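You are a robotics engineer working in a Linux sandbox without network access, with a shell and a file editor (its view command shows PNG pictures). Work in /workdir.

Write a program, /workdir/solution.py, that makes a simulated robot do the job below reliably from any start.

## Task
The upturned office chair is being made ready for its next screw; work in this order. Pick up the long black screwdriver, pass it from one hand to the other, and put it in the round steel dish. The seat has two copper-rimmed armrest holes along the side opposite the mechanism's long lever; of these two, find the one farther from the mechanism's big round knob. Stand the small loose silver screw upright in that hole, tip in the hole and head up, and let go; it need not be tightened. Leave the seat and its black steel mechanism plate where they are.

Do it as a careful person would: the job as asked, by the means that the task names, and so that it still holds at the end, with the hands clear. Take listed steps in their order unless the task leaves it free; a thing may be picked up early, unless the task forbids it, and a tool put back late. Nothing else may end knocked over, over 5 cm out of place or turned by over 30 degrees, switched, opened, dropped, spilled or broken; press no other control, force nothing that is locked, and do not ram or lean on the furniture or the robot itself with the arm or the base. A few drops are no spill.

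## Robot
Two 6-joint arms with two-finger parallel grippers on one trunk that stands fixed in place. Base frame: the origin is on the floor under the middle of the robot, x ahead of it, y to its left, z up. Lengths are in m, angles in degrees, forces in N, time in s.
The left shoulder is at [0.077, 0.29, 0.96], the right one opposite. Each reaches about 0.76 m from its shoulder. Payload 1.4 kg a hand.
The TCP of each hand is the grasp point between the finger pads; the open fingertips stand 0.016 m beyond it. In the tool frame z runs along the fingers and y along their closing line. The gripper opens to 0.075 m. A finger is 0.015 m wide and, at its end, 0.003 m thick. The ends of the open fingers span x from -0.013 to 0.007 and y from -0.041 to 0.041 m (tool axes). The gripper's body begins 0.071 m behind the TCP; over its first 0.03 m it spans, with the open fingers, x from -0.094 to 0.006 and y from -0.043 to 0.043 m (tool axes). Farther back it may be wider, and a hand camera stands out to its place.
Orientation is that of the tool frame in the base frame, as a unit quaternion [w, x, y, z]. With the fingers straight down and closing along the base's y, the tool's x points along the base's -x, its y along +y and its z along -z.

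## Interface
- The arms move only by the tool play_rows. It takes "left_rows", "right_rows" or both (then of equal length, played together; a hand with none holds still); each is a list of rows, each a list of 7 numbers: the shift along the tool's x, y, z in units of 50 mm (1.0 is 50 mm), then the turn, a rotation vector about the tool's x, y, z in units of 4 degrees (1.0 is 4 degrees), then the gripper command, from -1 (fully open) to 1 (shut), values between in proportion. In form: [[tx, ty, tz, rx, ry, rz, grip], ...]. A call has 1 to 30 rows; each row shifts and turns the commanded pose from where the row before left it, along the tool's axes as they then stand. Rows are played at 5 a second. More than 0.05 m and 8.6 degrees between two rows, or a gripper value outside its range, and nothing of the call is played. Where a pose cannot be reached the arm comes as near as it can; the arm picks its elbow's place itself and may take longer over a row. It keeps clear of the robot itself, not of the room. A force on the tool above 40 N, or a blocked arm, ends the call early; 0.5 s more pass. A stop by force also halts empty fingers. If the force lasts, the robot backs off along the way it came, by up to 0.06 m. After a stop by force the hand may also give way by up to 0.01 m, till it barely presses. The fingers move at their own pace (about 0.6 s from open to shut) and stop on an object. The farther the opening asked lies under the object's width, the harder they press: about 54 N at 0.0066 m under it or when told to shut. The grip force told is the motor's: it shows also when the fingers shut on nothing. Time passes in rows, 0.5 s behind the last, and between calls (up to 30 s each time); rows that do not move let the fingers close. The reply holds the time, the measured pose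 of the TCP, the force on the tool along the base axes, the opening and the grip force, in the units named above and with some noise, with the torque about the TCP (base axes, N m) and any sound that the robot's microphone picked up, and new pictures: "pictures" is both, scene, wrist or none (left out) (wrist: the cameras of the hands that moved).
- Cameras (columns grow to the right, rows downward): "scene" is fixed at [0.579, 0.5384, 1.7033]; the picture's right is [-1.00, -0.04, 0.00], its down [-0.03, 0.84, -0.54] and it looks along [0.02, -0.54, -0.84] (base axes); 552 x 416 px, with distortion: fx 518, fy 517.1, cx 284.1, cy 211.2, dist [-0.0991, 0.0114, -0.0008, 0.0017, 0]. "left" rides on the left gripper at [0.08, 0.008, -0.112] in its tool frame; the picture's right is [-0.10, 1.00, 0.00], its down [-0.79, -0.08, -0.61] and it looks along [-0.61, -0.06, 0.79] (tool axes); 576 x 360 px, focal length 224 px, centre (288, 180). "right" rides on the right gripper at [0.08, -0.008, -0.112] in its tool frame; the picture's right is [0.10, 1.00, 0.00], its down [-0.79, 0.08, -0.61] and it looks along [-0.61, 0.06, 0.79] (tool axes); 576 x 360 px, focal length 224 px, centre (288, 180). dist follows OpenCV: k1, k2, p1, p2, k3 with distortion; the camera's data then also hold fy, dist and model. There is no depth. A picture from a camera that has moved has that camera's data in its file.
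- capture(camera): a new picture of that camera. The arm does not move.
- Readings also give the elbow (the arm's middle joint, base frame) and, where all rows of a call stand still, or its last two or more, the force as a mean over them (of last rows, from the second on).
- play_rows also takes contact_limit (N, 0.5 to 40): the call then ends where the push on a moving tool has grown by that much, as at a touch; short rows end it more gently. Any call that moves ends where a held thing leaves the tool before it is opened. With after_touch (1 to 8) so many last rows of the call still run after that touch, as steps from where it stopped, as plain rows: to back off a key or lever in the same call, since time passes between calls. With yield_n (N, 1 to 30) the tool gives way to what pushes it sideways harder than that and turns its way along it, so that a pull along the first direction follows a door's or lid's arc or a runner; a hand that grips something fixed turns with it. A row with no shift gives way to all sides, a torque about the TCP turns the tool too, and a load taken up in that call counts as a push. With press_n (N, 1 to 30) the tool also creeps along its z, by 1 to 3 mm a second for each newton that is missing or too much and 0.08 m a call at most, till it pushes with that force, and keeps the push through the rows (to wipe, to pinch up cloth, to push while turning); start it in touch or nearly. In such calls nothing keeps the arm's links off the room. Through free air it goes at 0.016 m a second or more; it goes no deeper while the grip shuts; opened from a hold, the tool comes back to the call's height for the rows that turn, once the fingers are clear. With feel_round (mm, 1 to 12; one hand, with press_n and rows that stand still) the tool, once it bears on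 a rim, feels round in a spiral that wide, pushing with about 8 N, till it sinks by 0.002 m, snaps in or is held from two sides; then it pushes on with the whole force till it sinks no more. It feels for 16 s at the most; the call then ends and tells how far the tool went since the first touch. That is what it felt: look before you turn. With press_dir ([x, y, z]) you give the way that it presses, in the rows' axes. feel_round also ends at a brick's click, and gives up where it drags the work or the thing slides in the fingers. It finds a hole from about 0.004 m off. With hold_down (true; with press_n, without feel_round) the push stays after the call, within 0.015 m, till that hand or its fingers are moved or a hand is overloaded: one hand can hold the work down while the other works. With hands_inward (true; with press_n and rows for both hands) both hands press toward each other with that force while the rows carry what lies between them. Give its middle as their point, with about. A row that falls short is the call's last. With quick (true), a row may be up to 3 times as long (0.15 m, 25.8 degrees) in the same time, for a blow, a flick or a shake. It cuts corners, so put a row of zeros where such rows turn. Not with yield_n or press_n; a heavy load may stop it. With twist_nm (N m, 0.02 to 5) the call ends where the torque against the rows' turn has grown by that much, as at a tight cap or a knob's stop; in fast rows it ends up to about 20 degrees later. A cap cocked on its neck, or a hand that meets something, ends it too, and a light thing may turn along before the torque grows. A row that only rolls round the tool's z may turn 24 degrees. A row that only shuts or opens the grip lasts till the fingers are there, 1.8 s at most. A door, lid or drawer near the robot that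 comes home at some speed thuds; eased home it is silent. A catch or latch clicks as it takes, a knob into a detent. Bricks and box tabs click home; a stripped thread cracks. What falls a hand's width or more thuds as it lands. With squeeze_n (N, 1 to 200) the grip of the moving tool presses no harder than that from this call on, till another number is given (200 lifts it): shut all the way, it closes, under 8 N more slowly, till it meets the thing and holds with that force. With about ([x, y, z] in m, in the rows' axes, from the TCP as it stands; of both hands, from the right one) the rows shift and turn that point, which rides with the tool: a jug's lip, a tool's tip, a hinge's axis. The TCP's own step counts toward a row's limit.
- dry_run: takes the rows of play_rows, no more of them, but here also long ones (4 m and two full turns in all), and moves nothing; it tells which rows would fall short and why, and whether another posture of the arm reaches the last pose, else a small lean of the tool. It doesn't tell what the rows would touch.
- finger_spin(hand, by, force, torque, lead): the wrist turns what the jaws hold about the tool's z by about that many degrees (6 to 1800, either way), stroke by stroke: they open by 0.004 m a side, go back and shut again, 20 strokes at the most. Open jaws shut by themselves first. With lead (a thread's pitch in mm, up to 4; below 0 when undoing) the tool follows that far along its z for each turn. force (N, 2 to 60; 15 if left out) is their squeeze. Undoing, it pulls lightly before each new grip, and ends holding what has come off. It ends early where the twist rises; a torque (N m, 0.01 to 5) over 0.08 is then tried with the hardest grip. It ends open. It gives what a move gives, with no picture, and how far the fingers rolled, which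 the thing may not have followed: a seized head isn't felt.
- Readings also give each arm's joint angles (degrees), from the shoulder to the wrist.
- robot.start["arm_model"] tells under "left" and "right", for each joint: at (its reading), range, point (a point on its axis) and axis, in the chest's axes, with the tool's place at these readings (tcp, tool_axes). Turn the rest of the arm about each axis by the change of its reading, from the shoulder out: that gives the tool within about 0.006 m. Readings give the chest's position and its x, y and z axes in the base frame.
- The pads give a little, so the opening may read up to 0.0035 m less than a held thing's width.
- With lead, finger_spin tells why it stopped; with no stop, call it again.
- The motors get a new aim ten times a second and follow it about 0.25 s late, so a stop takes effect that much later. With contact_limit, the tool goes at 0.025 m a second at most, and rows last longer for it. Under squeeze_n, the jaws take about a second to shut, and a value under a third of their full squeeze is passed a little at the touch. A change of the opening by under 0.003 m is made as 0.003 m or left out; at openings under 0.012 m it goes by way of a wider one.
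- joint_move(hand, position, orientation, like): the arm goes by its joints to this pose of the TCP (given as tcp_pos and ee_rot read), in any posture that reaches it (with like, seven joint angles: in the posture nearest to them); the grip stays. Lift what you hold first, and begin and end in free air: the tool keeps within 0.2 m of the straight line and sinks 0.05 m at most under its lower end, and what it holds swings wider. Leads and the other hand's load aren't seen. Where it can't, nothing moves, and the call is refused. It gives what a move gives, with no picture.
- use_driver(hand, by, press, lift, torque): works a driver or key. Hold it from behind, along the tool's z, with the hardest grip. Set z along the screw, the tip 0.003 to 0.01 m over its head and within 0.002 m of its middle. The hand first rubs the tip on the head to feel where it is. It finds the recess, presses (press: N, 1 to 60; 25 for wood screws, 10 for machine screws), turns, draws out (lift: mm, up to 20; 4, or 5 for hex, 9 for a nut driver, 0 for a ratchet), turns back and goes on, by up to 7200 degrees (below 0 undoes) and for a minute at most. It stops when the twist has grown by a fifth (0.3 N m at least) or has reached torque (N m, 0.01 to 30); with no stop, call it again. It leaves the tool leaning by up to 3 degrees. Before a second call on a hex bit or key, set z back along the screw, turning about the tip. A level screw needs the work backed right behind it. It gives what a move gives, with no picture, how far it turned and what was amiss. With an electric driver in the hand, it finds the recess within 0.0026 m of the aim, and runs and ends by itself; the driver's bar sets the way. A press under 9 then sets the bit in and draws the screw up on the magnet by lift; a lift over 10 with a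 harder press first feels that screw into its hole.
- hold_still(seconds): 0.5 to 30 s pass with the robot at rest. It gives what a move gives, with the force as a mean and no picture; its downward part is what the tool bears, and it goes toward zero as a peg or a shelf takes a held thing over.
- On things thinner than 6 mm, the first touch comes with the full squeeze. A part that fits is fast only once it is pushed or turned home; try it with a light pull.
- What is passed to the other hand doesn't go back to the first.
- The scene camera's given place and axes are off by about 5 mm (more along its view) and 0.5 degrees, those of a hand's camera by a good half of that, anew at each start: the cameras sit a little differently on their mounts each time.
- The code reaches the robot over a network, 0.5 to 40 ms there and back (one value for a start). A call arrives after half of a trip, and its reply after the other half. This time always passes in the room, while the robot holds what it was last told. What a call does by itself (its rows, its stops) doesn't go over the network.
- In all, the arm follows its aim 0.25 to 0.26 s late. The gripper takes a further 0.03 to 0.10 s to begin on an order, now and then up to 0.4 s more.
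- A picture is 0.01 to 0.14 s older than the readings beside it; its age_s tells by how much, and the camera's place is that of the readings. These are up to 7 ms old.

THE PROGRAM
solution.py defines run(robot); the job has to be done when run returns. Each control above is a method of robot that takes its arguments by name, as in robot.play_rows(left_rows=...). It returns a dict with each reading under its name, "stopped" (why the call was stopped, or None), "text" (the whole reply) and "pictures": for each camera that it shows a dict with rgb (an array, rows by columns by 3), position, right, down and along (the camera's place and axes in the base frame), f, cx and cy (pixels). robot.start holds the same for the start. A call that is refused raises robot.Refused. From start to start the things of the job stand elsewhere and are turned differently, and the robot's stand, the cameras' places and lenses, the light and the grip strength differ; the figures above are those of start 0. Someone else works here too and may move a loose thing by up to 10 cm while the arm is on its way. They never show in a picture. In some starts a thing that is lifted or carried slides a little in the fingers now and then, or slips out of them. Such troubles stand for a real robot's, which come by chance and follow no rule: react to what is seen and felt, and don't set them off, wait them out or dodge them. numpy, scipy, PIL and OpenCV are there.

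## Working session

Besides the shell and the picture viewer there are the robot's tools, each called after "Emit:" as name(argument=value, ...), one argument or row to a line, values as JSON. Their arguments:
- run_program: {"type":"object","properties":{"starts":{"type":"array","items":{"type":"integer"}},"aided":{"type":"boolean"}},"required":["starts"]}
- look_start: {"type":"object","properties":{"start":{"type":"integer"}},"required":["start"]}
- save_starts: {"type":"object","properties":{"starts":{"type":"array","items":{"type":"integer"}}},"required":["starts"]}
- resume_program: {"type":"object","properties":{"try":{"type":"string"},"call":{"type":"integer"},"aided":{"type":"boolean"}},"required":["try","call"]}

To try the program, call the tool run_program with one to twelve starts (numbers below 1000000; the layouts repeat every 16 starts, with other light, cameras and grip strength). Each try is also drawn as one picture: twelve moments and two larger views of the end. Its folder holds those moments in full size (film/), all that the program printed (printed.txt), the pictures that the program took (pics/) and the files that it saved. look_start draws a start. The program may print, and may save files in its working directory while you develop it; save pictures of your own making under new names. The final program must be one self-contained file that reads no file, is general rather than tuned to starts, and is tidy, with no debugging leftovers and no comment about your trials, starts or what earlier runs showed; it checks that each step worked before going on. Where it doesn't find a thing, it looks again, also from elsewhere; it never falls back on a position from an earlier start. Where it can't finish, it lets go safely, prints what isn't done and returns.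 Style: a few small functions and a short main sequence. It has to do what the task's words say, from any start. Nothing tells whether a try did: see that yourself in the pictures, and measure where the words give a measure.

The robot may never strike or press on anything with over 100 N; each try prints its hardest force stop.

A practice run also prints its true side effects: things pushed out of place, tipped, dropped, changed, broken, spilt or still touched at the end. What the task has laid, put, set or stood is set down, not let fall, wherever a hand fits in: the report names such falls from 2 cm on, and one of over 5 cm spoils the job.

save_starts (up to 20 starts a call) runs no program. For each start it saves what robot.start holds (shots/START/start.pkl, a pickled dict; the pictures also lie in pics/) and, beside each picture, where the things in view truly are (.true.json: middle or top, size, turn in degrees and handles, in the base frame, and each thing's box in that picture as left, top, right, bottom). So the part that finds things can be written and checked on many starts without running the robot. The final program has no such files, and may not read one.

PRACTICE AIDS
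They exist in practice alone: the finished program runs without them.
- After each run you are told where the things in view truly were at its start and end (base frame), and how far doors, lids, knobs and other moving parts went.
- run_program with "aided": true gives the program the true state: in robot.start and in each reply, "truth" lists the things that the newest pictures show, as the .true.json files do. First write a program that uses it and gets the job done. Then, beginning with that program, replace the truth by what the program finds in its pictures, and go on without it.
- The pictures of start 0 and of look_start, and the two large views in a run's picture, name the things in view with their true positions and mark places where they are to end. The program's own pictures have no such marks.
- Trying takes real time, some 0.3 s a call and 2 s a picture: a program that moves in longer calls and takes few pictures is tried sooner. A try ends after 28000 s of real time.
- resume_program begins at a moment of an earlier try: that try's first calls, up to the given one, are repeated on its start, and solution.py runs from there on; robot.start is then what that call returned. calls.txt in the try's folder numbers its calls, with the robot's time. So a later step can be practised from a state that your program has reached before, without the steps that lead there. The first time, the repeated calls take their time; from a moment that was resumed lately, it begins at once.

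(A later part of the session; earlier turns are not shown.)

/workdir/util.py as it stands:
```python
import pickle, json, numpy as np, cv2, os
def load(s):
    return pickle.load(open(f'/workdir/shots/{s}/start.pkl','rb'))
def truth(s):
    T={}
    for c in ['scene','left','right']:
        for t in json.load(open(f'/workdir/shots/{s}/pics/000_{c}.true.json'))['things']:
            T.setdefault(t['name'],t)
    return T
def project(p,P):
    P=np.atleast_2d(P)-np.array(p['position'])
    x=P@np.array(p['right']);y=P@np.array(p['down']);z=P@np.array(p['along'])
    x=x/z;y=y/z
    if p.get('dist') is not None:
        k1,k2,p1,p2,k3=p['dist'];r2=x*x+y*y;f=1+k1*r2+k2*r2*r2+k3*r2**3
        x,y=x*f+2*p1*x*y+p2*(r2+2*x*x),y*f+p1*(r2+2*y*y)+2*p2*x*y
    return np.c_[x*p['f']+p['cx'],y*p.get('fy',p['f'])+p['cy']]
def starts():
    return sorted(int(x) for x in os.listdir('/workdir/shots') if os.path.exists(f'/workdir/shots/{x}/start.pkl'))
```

View /workdir/viz/a.png

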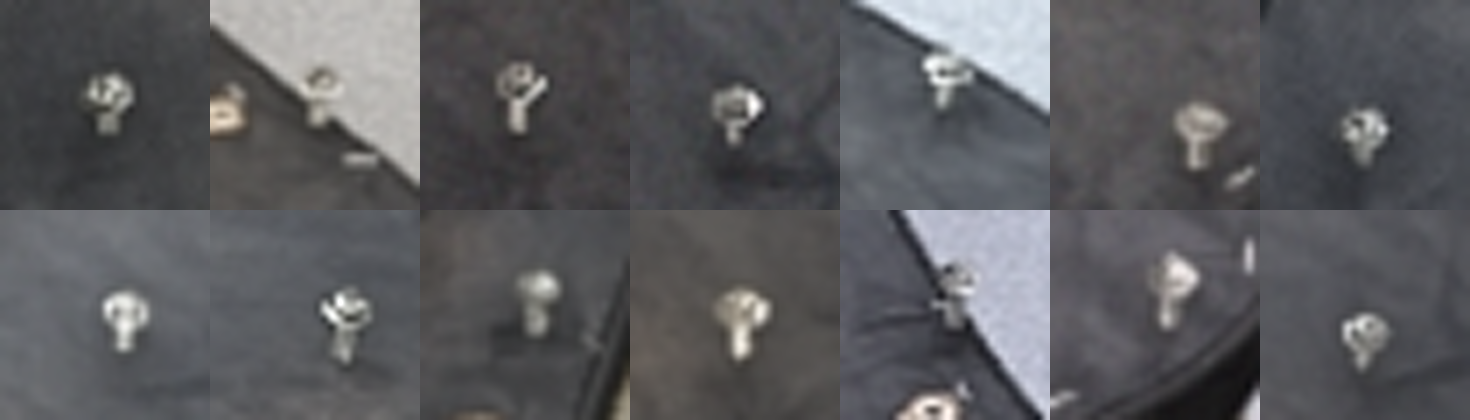

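View /workdir/viz/b.png

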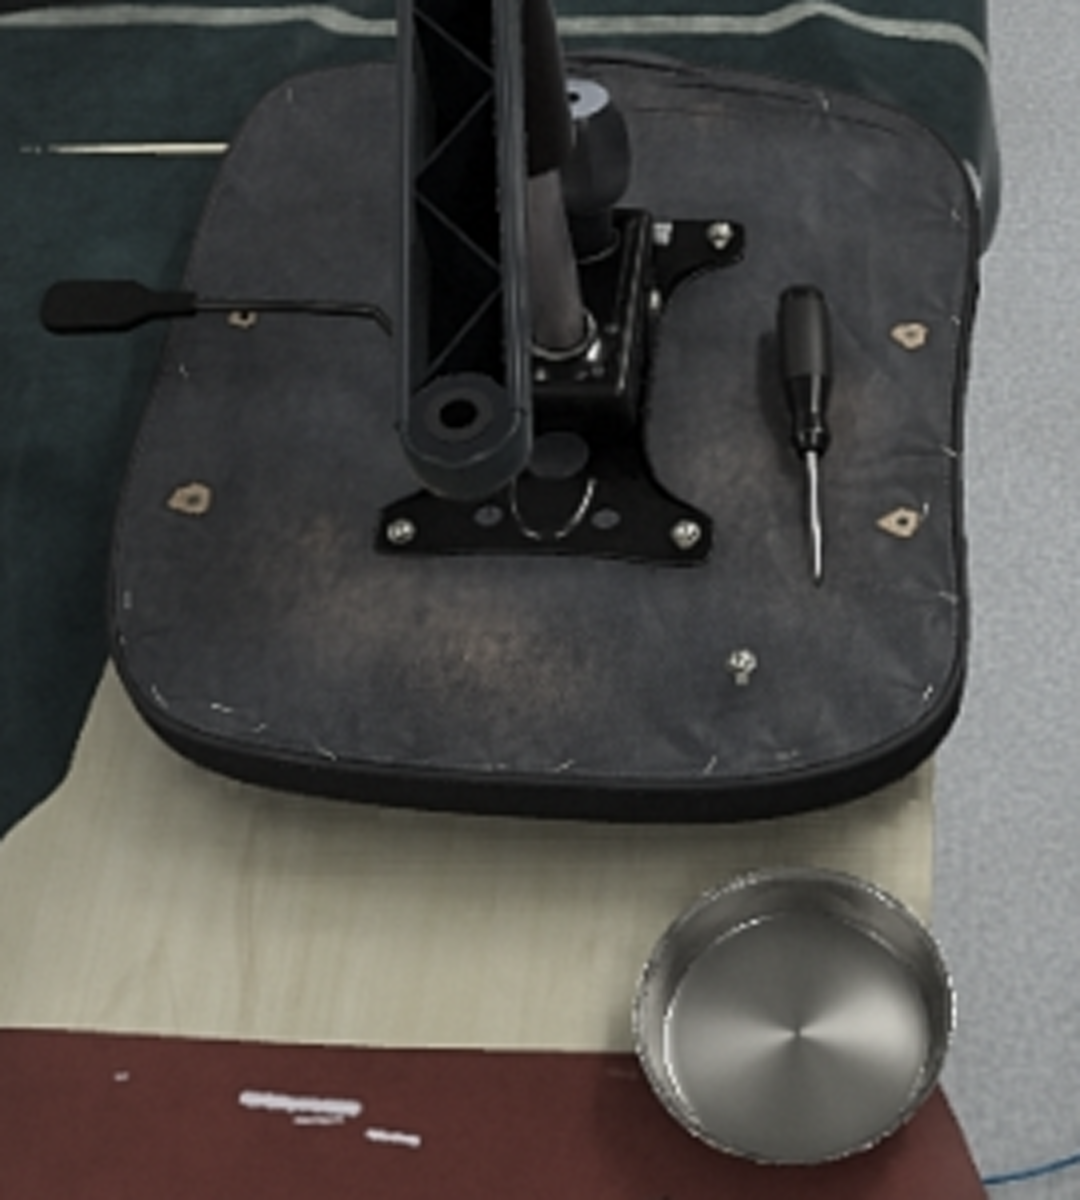

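```bash
cd /workdir; python3 -c "
from util import *
def g(im): return (255*(im/255.)**0.6).astype(np.uint8)
a=load(10)['pictures']['scene']['rgb'][0:320,352:552]
b=load(6)['pictures']['scene']['rgb'][0:320,352:552]
c=load(0)['pictures']['scene']['rgb'][0:320,352:552]
cv2.imwrite('viz/a.png',cv2.resize(g(np.hstack([a,b,c])),None,fx=2.7,fy=2.7,interpolation=cv2.INTER_CUBIC)[:,:,::-1])
cv2.imwrite('viz/b.png',cv2.resize(g(load(0)['pictures']['right']['rgb']),None,fx=2,fy=2,interpolation=cv2.INTER_CUBIC)[:,:,::-1])
for s in starts():
    d=load(s)
    print(s,[ (c,d['pictures'][c]['f'],d['pictures'][c]['cx'],d['pictures'][c]['cy'],d['pictures'][c].get('dist') is not None) for c in ['scene','left','right']], d['arm_model']['right']['point'][0])
"
```

```text
0 [('scene', 518.0, 284.1, 211.2, True), ('left', 223.5, 288.0, 180.0, False), ('right', 223.5, 288.0, 180.0, False)] [0.06, -0.3, -0.0409]
1 [('scene', 454.0, 284.1, 211.2, True), ('left', 223.5, 288.0, 180.0, False), ('right', 223.5, 288.0, 180.0, False)] [0.06, -0.3, -0.0409]
2 [('scene', 485.6, 284.1, 211.2, True), ('left', 223.5, 288.0, 180.0, False), ('right', 223.5, 288.0, 180.0, False)] [0.06, -0.3, -0.0409]
3 [('scene', 465.3, 284.1, 211.2, True), ('left', 223.5, 288.0, 180.0, False), ('right', 223.5, 288.0, 180.0, False)] [0.06, -0.3, -0.0409]
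4 [('scene', 457.5, 284.1, 211.2, True), ('left', 223.5, 288.0, 180.0, False), ('right', 223.5, 288.0, 180.0, False)] [0.06, -0.3, -0.0409]
5 [('scene', 478.2, 284.1, 211.2, True), ('left', 223.5, 288.0, 180.0, False), ('right', 223.5, 288.0, 180.0, False)] [0.06, -0.3, -0.0409]
6 [('scene', 518.0, 284.1, 211.2, True), ('left', 223.5, 288.0, 180.0, False), ('right', 223.5, 288.0, 180.0, False)] [0.06, -0.3, -0.0409]
7 [('scene', 435.9, 284.1, 211.2, True), ('left', 223.5, 288.0, 180.0, False), ('right', 223.5, 288.0, 180.0, False)] [0.06, -0.3, -0.0409]
8 [('scene', 480.9, 284.1, 211.2, True), ('left', 223.5, 288.0, 180.0, False), ('right', 223.5, 288.0, 180.0, False)] [0.06, -0.3, -0.0409]
10 [('scene', 510.3, 284.1, 211.2, True), ('left', 223.5, 288.0, 180.0, False), ('right', 223.5, 288.0, 180.0, False)] [0.06, -0.3, -0.0409]
11 [('scene', 478.7, 284.1, 211.2, True), ('left', 223.5, 288.0, 180.0, False), ('right', 223.5, 288.0, 180.0, False)] [0.06, -0.3, -0.0409]
13 [('scene', 494.9, 284.1, 211.2, True), ('left', 223.5, 288.0, 180.0, False), ('right', 223.5, 288.0, 180.0, False)] [0.06, -0.3, -0.0409]
14 [('scene', 504.8, 284.1, 211.2, True), ('left', 223.5, 288.0, 180.0, False), ('right', 223.5, 288.0, 180.0, False)] [0.06, -0.3, -0.0409]
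15 [('scene', 434.6, 284.1, 211.2, True), ('left', 223.5, 288.0, 180.0, False), ('right', 223.5, 288.0, 180.0, False)] [0.06, -0.3, -0.0409]
```

View /workdir/viz/a.png

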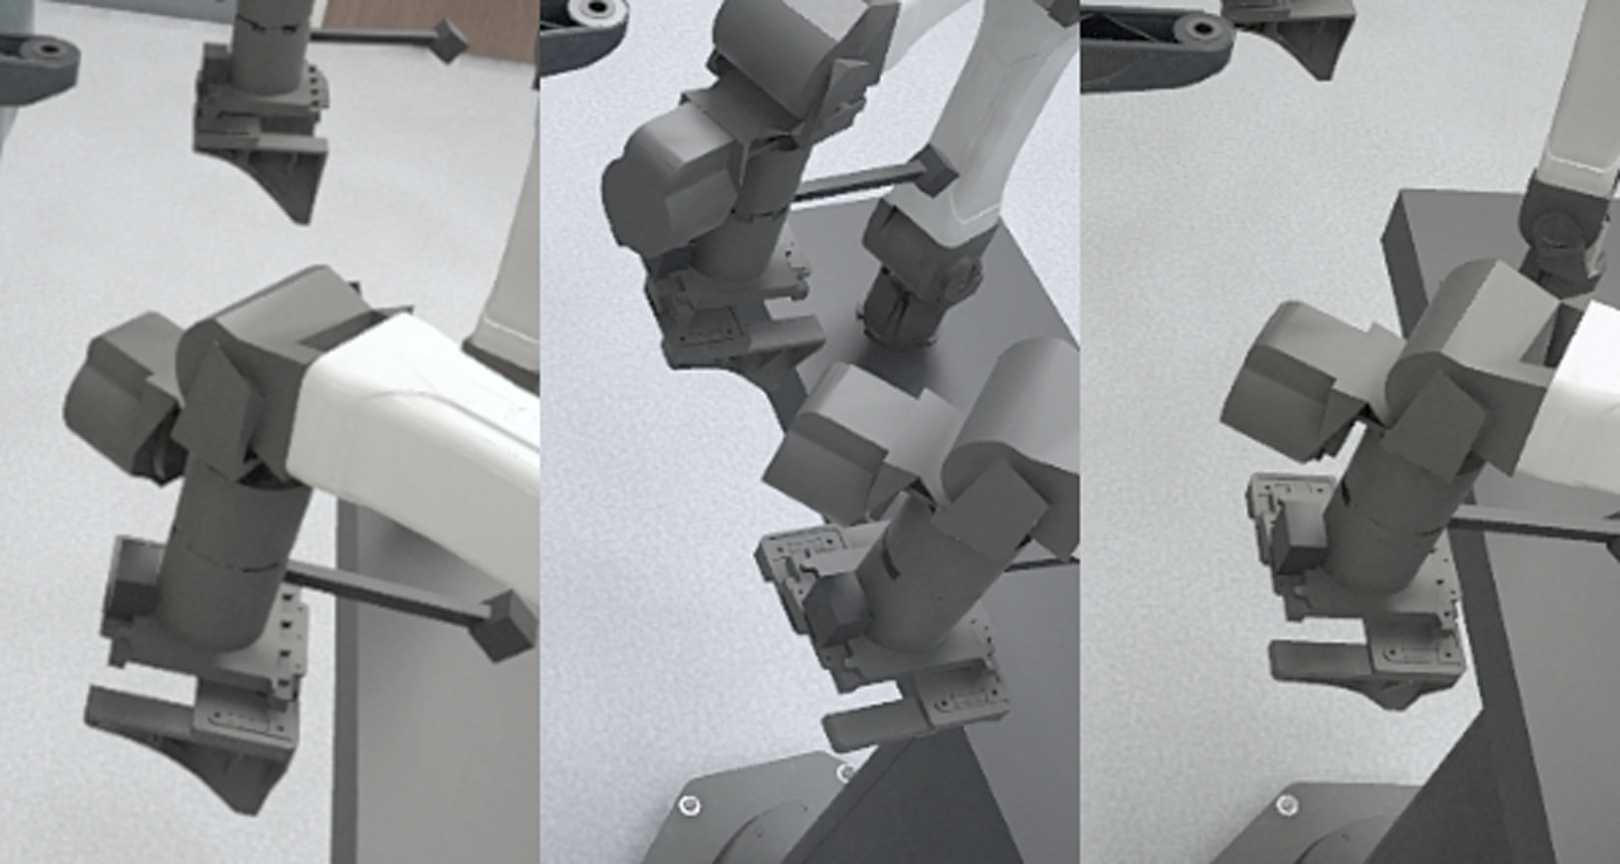

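View /workdir/viz/b.png

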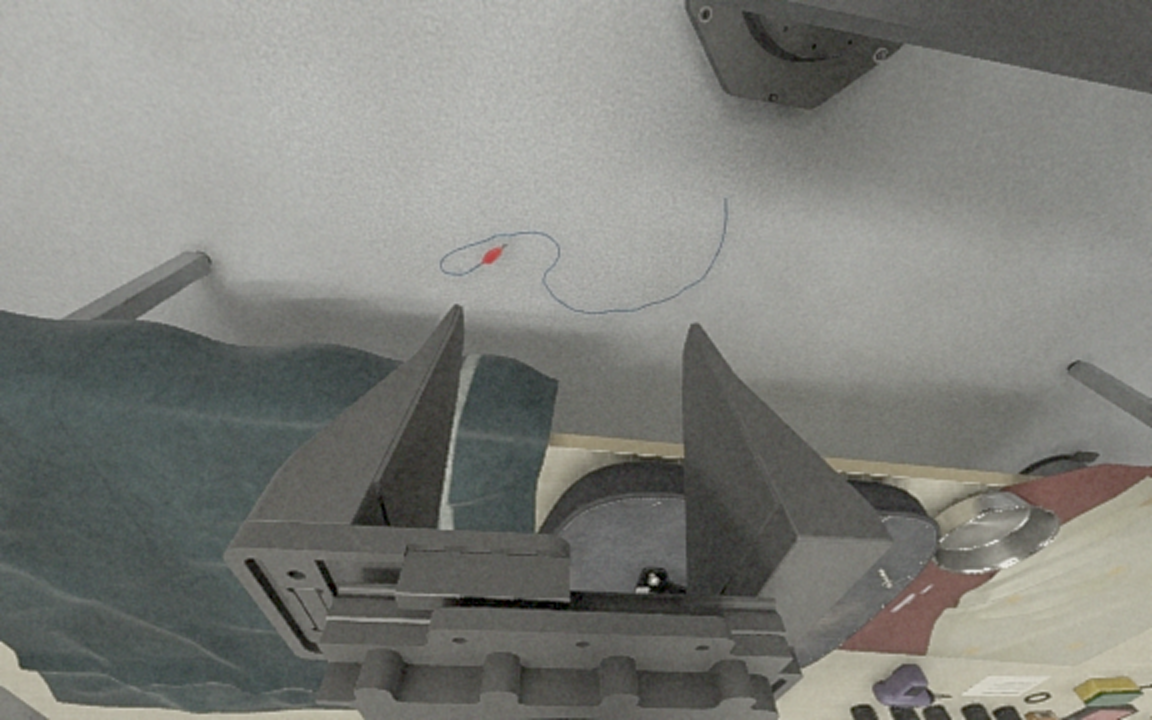

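```bash
cd /workdir; python3 -c "
from util import *
def g(im): return (255*(im/255.)**0.7).astype(np.uint8)
def ortho(p,c,z,half,res):
    n=int(2*half/res)
    xs=c[0]+half-np.arange(n)*res; ys=c[1]+half-np.arange(n)*res
    X,Y=np.meshgrid(xs,ys,indexing='ij')
    uv=project(p,np.c_[X.ravel(),Y.ravel(),np.full(X.size,z)]).astype(np.float32)
    return cv2.remap(p['rgb'],uv[:,0].reshape(n,n),uv[:,1].reshape(n,n),cv2.INTER_CUBIC)
L=[];L2=[]
for s in starts():
    p=load(s)['pictures']['scene'];T=truth(s);c=T['chair seat']['centre']
    L.append(ortho(p,c,0.82,0.35,0.0014)); L2.append(ortho(p,c,1.235,0.45,0.0018))
cv2.imwrite('viz/a.png',g(np.vstack([np.hstack([L[0],L[1],L[4]]),np.hstack([L[8],L[9],np.median(L,0).astype(np.uint8)])]))[:,:,::-1])
cv2.imwrite('viz/b.png',g(np.hstack([L2[4],L2[7],L2[13]]))[:,:,::-1])
"
```

```text
(no output)
```

View /workdir/viz/a.png

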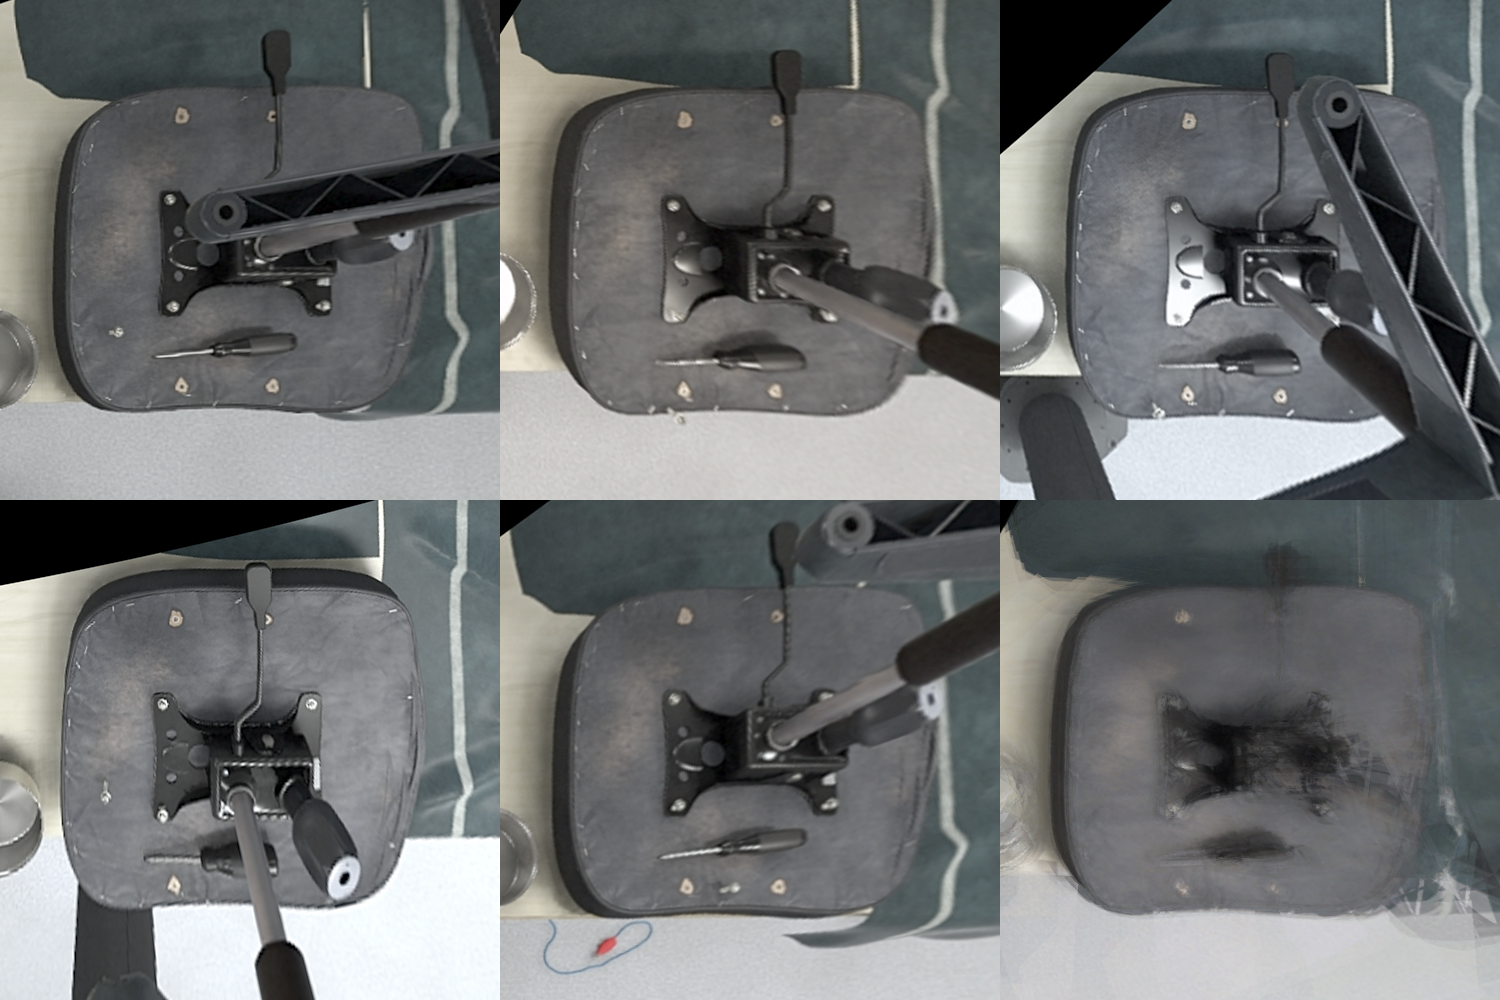

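View /workdir/viz/b.png

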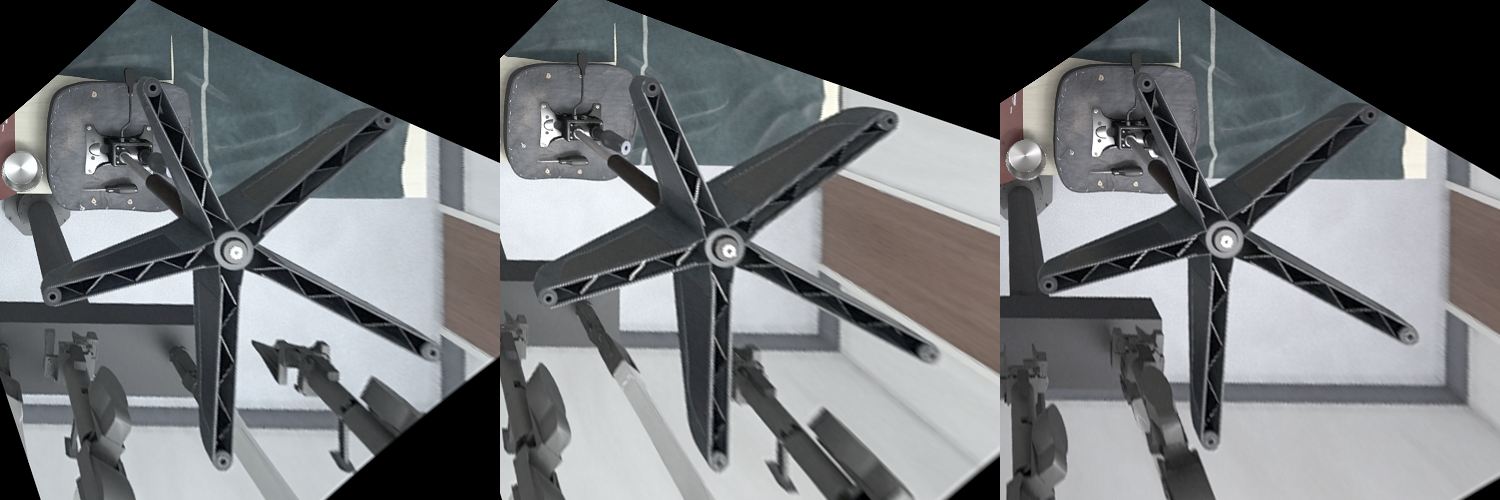

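```bash
cd /workdir; cat > kin.py <<'E'
import numpy as np
from scipy.spatial.transform import Rotation as Rot
def rot(v): return Rot.from_rotvec(v).as_matrix()
def rv(R): return Rot.from_matrix(R).as_rotvec()
def quat2R(q): return Rot.from_quat([q[1],q[2],q[3],q[0]]).as_matrix()
def R2quat(R):
    q=Rot.from_matrix(R).as_quat(); return [q[3],q[0],q[1],q[2]]
def tool(heading,tilt,roll=0):
    R0=np.diag([-1.,1,-1])
    return rot([0,0,np.radians(heading)])@rot([0,-np.radians(tilt),0])@R0@rot([0,0,np.radians(roll)])
IDX=[0,1,3,4,5,6]
class Kin:
    def __init__(s,m,chest=(0,0,0.96)):
        s.at=np.radians(np.array(m['at'])[IDX]); s.rng=np.radians(np.array(m['range'])[IDX])
        s.pt=np.array(m['point'])[IDX]+chest; s.ax=np.array(m['axis'])[IDX]; s.ax/=np.linalg.norm(s.ax,axis=1)[:,None]
        s.tcp=np.array(m['tcp'])+chest; s.R=Rot.from_matrix(np.array(m['tool_axes']).T).as_matrix()
    def fk(s,q):
        R=np.eye(3);t=np.zeros(3);P=[];A=[]
        Rs=rot(s.ax*(q-s.at)[:,None])
        for i in range(6):
            P.append(R@s.pt[i]+t);A.append(R@s.ax[i])
            t=t+R@(s.pt[i]-Rs[i]@s.pt[i]);R=R@Rs[i]
        return R@s.tcp+t,R@s.R,np.array(P),np.array(A)
    def ik(s,p,R,q=None,n=60):
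        q=s.at.copy() if q is None else q.copy()
        for _ in range(n):
            p0,R0,P,A=s.fk(q)
            e=np.r_[p-p0,0.2*rv(R@R0.T)]
            if np.linalg.norm(e)<1e-5: break
            J=np.vstack([np.cross(A,p0-P).T,0.2*A.T])
            d=J.T@np.linalg.solve(J@J.T+1e-4*np.eye(6),e)
            d*=min(1,0.4/np.abs(d).max())
            q=np.clip(q+d,s.rng[:,0],s.rng[:,1]); q[2]=max(q[2],np.radians(14))
        return q,np.linalg.norm(e)
E
python3 -c "
from util import *
from kin import *
np.set_printoptions(precision=3,suppress=True,linewidth=200)
d=load(0)
for h in ['left','right']:
    k=Kin(d['arm_model'][h]); p,R,P,A=k.fk(np.radians([0,90,0,0,90,0])); print(p,R,P,A,sep='\n')
for s in starts():
    d=load(s);T=truth(s);c=np.array(T['chair seat']['centre'])
    hole=np.r_[c[:2]+[-0.193,0.098],0.838]; sc=np.r_[T['loose screw']['centre'][:2],0.838]; sd=np.r_[c[:2]+[-0.147,0.0],0.84]
    dish=np.r_[T['screw dish']['centre'][:2],0.78]
    out=f'{s:2d} screw rel {sc[:2]-c[:2]}'
    for nm,p,hs in [('hole',hole,'rl'),('screw',sc,'rl'),('drv',sd,'r'),('dish',dish,'l')]:
        for h in hs:
            k=Kin(d['arm_model']['left' if h=='l' else 'right'])
            v=p-k.pt[0];hd=np.degrees(np.arctan2(v[1],v[0]))
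            for t in range(0,91,2):
                q,e=k.ik(p,tool(hd,t))
                if e<3e-4 and q[2]>np.radians(28): break
            out+=f' | {nm}-{h} r={np.hypot(*v[:2]):.3f} t={t}'
    print(out)
"
```

```text
[0.829 0.3   0.976]
[[ 0.  0.  1.]
 [-0.  1. -0.]
 [-1. -0.  0.]]
[[0.06  0.3   0.919]
 [0.08  0.3   0.96 ]
 [0.344 0.3   0.96 ]
 [0.589 0.3   1.02 ]
 [0.663 0.3   1.06 ]
 [0.698 0.3   1.02 ]]
[[ 0.  0. -1.]
 [ 0.  1.  0.]
 [ 0.  1.  0.]
 [ 0.  1.  0.]
 [-0.  0.  1.]
 [-1.  0. -0.]]
[ 0.829 -0.3    0.976]
[[ 0.  0.  1.]
 [-0.  1. -0.]
 [-1. -0.  0.]]
[[ 0.06  -0.3    0.919]
 [ 0.08  -0.3    0.96 ]
 [ 0.344 -0.3    0.96 ]
 [ 0.589 -0.3    1.02 ]
 [ 0.663 -0.3    1.059]
 [ 0.698 -0.3    1.02 ]]
[[ 0.  0.  1.]
 [ 0.  1.  0.]
 [ 0.  1. -0.]
 [ 0.  1.  0.]
 [ 0. -0. -1.]
 [ 1. -0.  0.]]
 0 screw rel [-0.117  0.197] | hole-r r=0.582 t=26 | hole-l r=0.661 t=46 | screw-r r=0.693 t=54 | screw-l r=0.678 t=50 | drv-r r=0.598 t=30 | dish-l r=0.593 t=26
 1 screw rel [-0.22   0.119] | hole-r r=0.566 t=22 | hole-l r=0.692 t=54 | screw-r r=0.547 t=18 | screw-l r=0.657 t=44 | drv-r r=0.590 t=28 | dish-l r=0.670 t=46
 2 screw rel [-0.114  0.196] | hole-r r=0.553 t=20 | hole-l r=0.724 t=64 | screw-r r=0.656 t=44 | screw-l r=0.728 t=66 | drv-r r=0.586 t=28 | dish-l r=0.702 t=56
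 3 screw rel [-0.085  0.211] | hole-r r=0.553 t=20 | hole-l r=0.724 t=64 | screw-r r=0.688 t=52 | screw-l r=0.746 t=72 | drv-r r=0.586 t=28 | dish-l r=0.655 t=42
 4 screw rel [-0.208  0.145] | hole-r r=0.559 t=20 | hole-l r=0.592 t=28 | screw-r r=0.570 t=24 | screw-l r=0.554 t=20 | drv-r r=0.562 t=22 | dish-l r=0.582 t=24
 5 screw rel [-0.136  0.227] | hole-r r=0.613 t=34 | hole-l r=0.731 t=66 | screw-r r=0.712 t=60 | screw-l r=0.714 t=60 | drv-r r=0.640 t=40 | dish-l r=0.711 t=58
 6 screw rel [-0.104  0.195] | hole-r r=0.495 t=6 | hole-l r=0.723 t=64 | screw-r r=0.602 t=30 | screw-l r=0.724 t=64 | drv-r r=0.537 t=16 | dish-l r=0.653 t=42
 7 screw rel [-0.083  0.201] | hole-r r=0.504 t=8 | hole-l r=0.687 t=52 | screw-r r=0.639 t=40 | screw-l r=0.710 t=58 | drv-r r=0.536 t=16 | dish-l r=0.633 t=36
 8 screw rel [-0.048  0.196] | hole-r r=0.536 t=16 | hole-l r=0.621 t=36 | screw-r r=0.709 t=58 | screw-l r=0.696 t=54 | drv-r r=0.549 t=18 | dish-l r=0.551 t=16
10 screw rel [-0.198  0.048] | hole-r r=0.566 t=22 | hole-l r=0.692 t=54 | screw-r r=0.548 t=18 | screw-l r=0.720 t=62 | drv-r r=0.590 t=28 | dish-l r=0.617 t=32
11 screw rel [-0.048  0.218] | hole-r r=0.518 t=12 | hole-l r=0.653 t=44 | screw-r r=0.697 t=54 | screw-l r=0.708 t=58 | drv-r r=0.541 t=16 | dish-l r=0.622 t=34
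13 screw rel [-0.217  0.057] | hole-r r=0.648 t=42 | hole-l r=0.677 t=50 | screw-r r=0.610 t=32 | screw-l r=0.678 t=50 | drv-r r=0.658 t=44 | dish-l r=0.763 t=90
14 screw rel [-0.181  0.217] | hole-r r=0.518 t=12 | hole-l r=0.653 t=44 | screw-r r=0.578 t=26 | screw-l r=0.592 t=28 | drv-r r=0.541 t=16 | dish-l r=0.686 t=50
15 screw rel [-0.075  0.205] | hole-r r=0.544 t=18 | hole-l r=0.758 t=80 | screw-r r=0.681 t=50 | screw-l r=0.783 t=90 | drv-r r=0.587 t=28 | dish-l r=0.660 t=44
```

```bash
cd /workdir; cat > head.py <<'E'
import pickle, os, sys
import numpy as np
from scipy.spatial.transform import Rotation as Rot
np.set_printoptions(precision=4,suppress=True,linewidth=200)
def rot(v): return Rot.from_rotvec(v).as_matrix()
def rv(R): return Rot.from_matrix(R).as_rotvec()
def quat2R(q): return Rot.from_quat([q[1],q[2],q[3],q[0]]).as_matrix()
def tool(heading,tilt,roll=0):
    R0=np.diag([-1.,1,-1])
    return rot([0,0,np.radians(heading)])@rot([0,-np.radians(tilt),0])@R0@rot([0,0,np.radians(roll)])
LOG=[]
class Arm:
    def __init__(s,robot,h):
        s.r=robot;s.h=h;s.p=np.array(robot.start[h+'_tcp_pos']);s.R=quat2R(robot.start[h+'_ee_rot']);s.g=-1
    def move(s,p=None,R=None,g=None,step=0.03,ang=6,still=0,tag='',**kw):
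        p=s.p if p is None else np.array(p,float);R=s.R if R is None else R
        s.g=s.g if g is None else g
        w=rv(s.R.T@R);n=int(max(1,np.ceil(np.linalg.norm(p-s.p)/step),np.ceil(np.degrees(np.linalg.norm(w))/ang)))
        rows=[];d=(p-s.p)/n;Rc=s.R
        for i in range(n):
            rows.append([*(Rc.T@d/0.05),*(np.degrees(w)/n/4),s.g]);Rc=Rc@rot(w/n)
        rows+=[[0]*6+[s.g]]*still
        rows=[[float(x) for x in r] for r in rows]
        for i in range(0,len(rows),30):
            k=dict(kw)
            if i+30<len(rows): k.pop('pictures',None)
            o=s.r.play_rows(**{s.h+'_rows':rows[i:i+30]},**k)
        s.p,s.R=p,R
        s.o=o;s.mp=np.array(o[s.h+'_tcp_pos']);s.mR=quat2R(o[s.h+'_ee_rot'])
        LOG.append(dict(tag=tag,h=s.h,p=p,R=R,o=o))
        print(len(LOG)-1,tag,s.h,'t',o['t'],'cmd',p,'err mm',(s.mp-p)*1000,'deg',np.degrees(rv(s.mR@R.T)).round(2),'F',o[s.h+'_ft_force'],'q',o[s.h+'_joint angles'],'w',o[s.h+'_grip_width'],o['stopped'])
        return o
def save():
    pickle.dump(LOG,open('log.pkl','wb'))
E
cat head.py > solution.py; cat >> solution.py <<'E'
def run(robot):
    print(os.getcwd(),os.listdir('.'),os.path.exists('/workdir/head.py'),sys.version)
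    print([a for a in dir(robot) if not a.startswith('_')])
    LOG.append(dict(tag='start',o=robot.start))
    T={t['name']:t for t in robot.start['truth']}
    c=np.array(T['chair seat']['centre']);c[2]=0.82
    R=Arm(robot,'right');L=Arm(robot,'left')
    o=R.move(still=2);print(o['text']);print(o.keys())
    R.move(still=2);R.move(still=2)
    R.move([0.36,-0.42,0.93],tool(0,25),still=2,pictures='both')
    R.move(c+[-0.30,0.0,0.10],tool(12,30),still=2,pictures='both')
    R.move(still=2);R.move(still=2)
    R.move(c+[-0.17,0.0,0.10],tool(12,30),still=2,pictures='both')
    R.move(c+[-0.193,0.098,0.08],tool(22,30),still=2,pictures='both')
    o=R.move(c+[-0.193,0.098,0.05],tool(22,30),still=2,pictures='both');print(o['text'])
    for i in range(8): R.move(R.p+[0,0.001,0],still=2)
    for i in range(8): R.move(R.p-[0,0.001,0],still=2)
    for i in range(8): R.move(R.p+[0.001,0,0],still=2)
    for i in range(8): R.move(R.p-[0.001,0,0],still=2)
    for i in range(8): R.move(R.p+[0,0,0.001],still=2)
    for i in range(8): R.move(R.p-[0,0,0.001],still=2)
    R.move(c+[-0.193,0.098,0.05],tool(22,50),g=0.7,still=4,pictures='both')
    L.move([0.36,0.2,0.93],tool(-20,25),still=2,pictures='both')
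    L.move(c+[-0.25,0.25,0.10],tool(-30,35),still=2,pictures='both')
    print(robot.dry_run(right_rows=[[0,0,8,0,0,0,0]]))
    save()
E
```

```text
(no output)
```

Emit:
run_program(
  starts=[0],
  aided=true,
)

```text
start 0: the program ran to its end; ended at 76 s after 62 calls; force stops 0; side effects: none; picture: runs/002_start0/film.png
truly, at the start (base frame, m): black screwdriver middle [0.651, -0.13, 0.831], turned -84.0 degrees; screw dish middle [0.641, 0.18, 0.772], turned 173.0 degrees; loose screw middle [0.676, 0.017, 0.83], turned -132.0 degrees; chair seat middle [0.793, -0.18, 0.788], turned -90.0 degrees; chair mechanism middle [0.786, -0.169, 0.84], turned -90.0 degrees; castor socket middle [0.438, -0.116, 1.229], turned to -0.0 degrees (shut 0.0, open 360.0)
truly, at the end (base frame, m): black screwdriver middle [0.651, -0.13, 0.831], turned -84.0 degrees; screw dish middle [0.641, 0.18, 0.772], turned 173.0 degrees; loose screw middle [0.676, 0.017, 0.83], turned -132.0 degrees; leverless-side knobless-end armrest nut middle [0.6, -0.082, 0.819], turned -90.0 degrees; chair seat middle [0.793, -0.18, 0.788], turned -90.0 degrees; chair mechanism middle [0.786, -0.169, 0.84], turned -90.0 degrees; leverless-side knobless-end plate screw middle [0.711, -0.064, 0.824], turned 90.0 degrees; tilt housing middle [0.785, -0.188, 0.877], turned to -0.0 degrees (shut 0.0, open 12.0); tilt tension knob middle [0.783, -0.247, 0.912], turned to 720.0 degrees (shut 0.0, open 1800.0); lever-side knobless-end plate screw middle [0.861, -0.064, 0.818], turned -91.0 degrees; gas lift middle [0.783, -0.161, 1.113], slid to 0.07 (shut 0.0, open 0.1); castor socket middle [0.72, 0.181, 1.229], turned to -0.0 degrees (shut 0.0, open 360.0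); castor socket middle [0.438, -0.116, 1.229], turned to -0.0 degrees (shut 0.0, open 360.0); star base middle [0.783, -0.161, 1.192], turned to 40.0 degrees (shut 0.0, open 360.0); height lever middle [1.007, -0.188, 0.852], turned to -0.0 degrees (shut 0.0, open 7.0); leatherette sheet middle [0.803, 0.374, 0.75], its own corners [[0.532, 0.55, 0.738], [0.579, 0.182, 0.75], [1.06, 0.192, 0.75], [1.08, 0.57, 0.75]], 100% lying open
truly, parts that move: castor socket turns from 0 (shut) to 360 (open) degrees: -0 at the start, -0 to -0 on the way, -0 at the end; tilt housing turns from 0 (shut) to 12 (open) degrees: -0 at the start, -0 to -0 on the way, -0 at the end; tilt tension knob turns from 0 (shut) to 1800 (open) degrees: 720 at the start, 720 to 720 on the way, 720 at the end; gas lift slides from 0 (shut) to 100 (open) mm: 70 at the start, 70 to 70 on the way, 70 at the end; star base turns from 0 (shut) to 360 (open) degrees: 40 at the start, 40 to 40 on the way, 40 at the end; height lever turns from 0 (shut) to 7 (open) degrees: -0 at the start, -0 to -0 on the way, -0 at the end; castor socket turns from 0 (shut) to 360 (open) degrees: -0 at the start, -0 to -0 on the way, -0 at the end; castor socket turns from 0 (shut) to 360 (open) degrees: -0 at the start, -0 to -0 on the way, -0 at the end
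ize': [0.013, 0.013, 0.021], 'yaw': -132.0, 'tilt': 0, 'foot_top_z': [0.82, 0.841]}, {'name': 'leverless-side knobless-end armrest nut', 'centre': [0.6, -0.082, 0.819], 'size': [0.008, 0.01, 0.002], 'yaw': -90.0, 'tilt': 0, 'foot_top_z': [0.818, 0.82]}, {'name': 'chair seat', 'centre': [0.793, -0.18, 0.788], 'size': [0.516, 0.459, 0.076], 'yaw': -90.0, 'tilt': 0, 'foot_top_z': [0.75, 0.826]}, {'name': 'chair mechanism', 'centre': [0.786, -0.169, 0.84], 'size': [0.239, 0.178, 0.039], 'yaw': -90.0, 'tilt': 0, 'foot_top_z': [0.82, 0.859]}, {'name': 'leverless-side knobless-end plate screw', 'centre': [0.711, -0.064, 0.824], 'size': [0.013, 0.013, 0.021], 'yaw': 90.0, 'tilt': 0, 'foot_top_z': [0.814, 0.834]}, {'name': 'tilt housing', 'centre': [0.785, -0.188, 0.877], 'moves': 'turns', 'axis': [1.0, 0.0, 0.0], 'pivot': [0.786, -0.205, 0.846], 'now': -0.0, 'shut_open': [0.0, 12.0]}, {'name': 'tilt tension knob', 'centre': [0.783, -0.247, 0.912], 'handles': [[0.783, -0.25, 0.922]], 'moves': 'turns', 'axis': [0.0, 0.29, -0.96], 'pivot': [0.783, -0.233, 0.865], 'now': 720.0, 'shut_open': [0.0, 1800.0]}, {'name': 'lever-side knobless-end plate screw', 'centre': [0.861, -0.064, 0.818], 'size': [0.013, 0.013, 0.021], 'yaw': -91.0, 'tilt': 0, 'foot_top_z': [0.807, 0.828]}, {'name': 'gas lift', 'centre': [0.783, -0.161, 1.113], 'moves': 'slides', 'axis': [0.0, 0.0, 1.0], 'now': 0.07, 'shut_open': [0.0, 0.1]}, {'name': 'castor socket', 'centre': [0.72, 0.181, 1.229], 'moves': 'turns', 'axis': [0.0, 0.0, 1.0], 'pivot': [0.72, 0.181, 1.24], 'now': -0.0, 'shut_open': [0.0, 360.0]}, {'name': 'castor socket', 'centre': [0.438, -0.116, 1.229], 'moves': 'turns', 'axis': [0.0, 0.0, 1.0], 'pivot': [0.438, -0.116, 1.24], 'now': -0.0, 'shut_open': [0.0, 360.0]}, {'name': 'star base', 'centre': [0.783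, -0.161, 1.192], 'handles': [[0.535, -0.128, 1.21]], 'moves': 'turns', 'axis': [0.0, 0.0, 1.0], 'pivot': [0.783, -0.161, 1.139], 'now': 40.0, 'shut_open': [0.0, 360.0]}, {'name': 'height lever', 'centre': [1.007, -0.188, 0.852], 'handles': [[1.044, -0.19, 0.852]], 'moves': 'turns', 'axis': [0.0, 1.0, 0.0], 'pivot': [0.829, -0.162, 0.852], 'now': -0.0, 'shut_open': [0.0, 7.0]}, {'name': 'leatherette sheet', 'centre': [0.803, 0.374, 0.75], 'corners': [[1.06, 0.192, 0.75], [1.08, 0.57, 0.75], [0.532, 0.55, 0.738], [0.579, 0.182, 0.75]], 'top_z': 0.751, 'own_corners': [[0.532, 0.55, 0.738], [0.579, 0.182, 0.75], [1.06, 0.192, 0.75], [1.08, 0.57, 0.75]], 'lies_open': 1.0}], 'pictures': {}}
```

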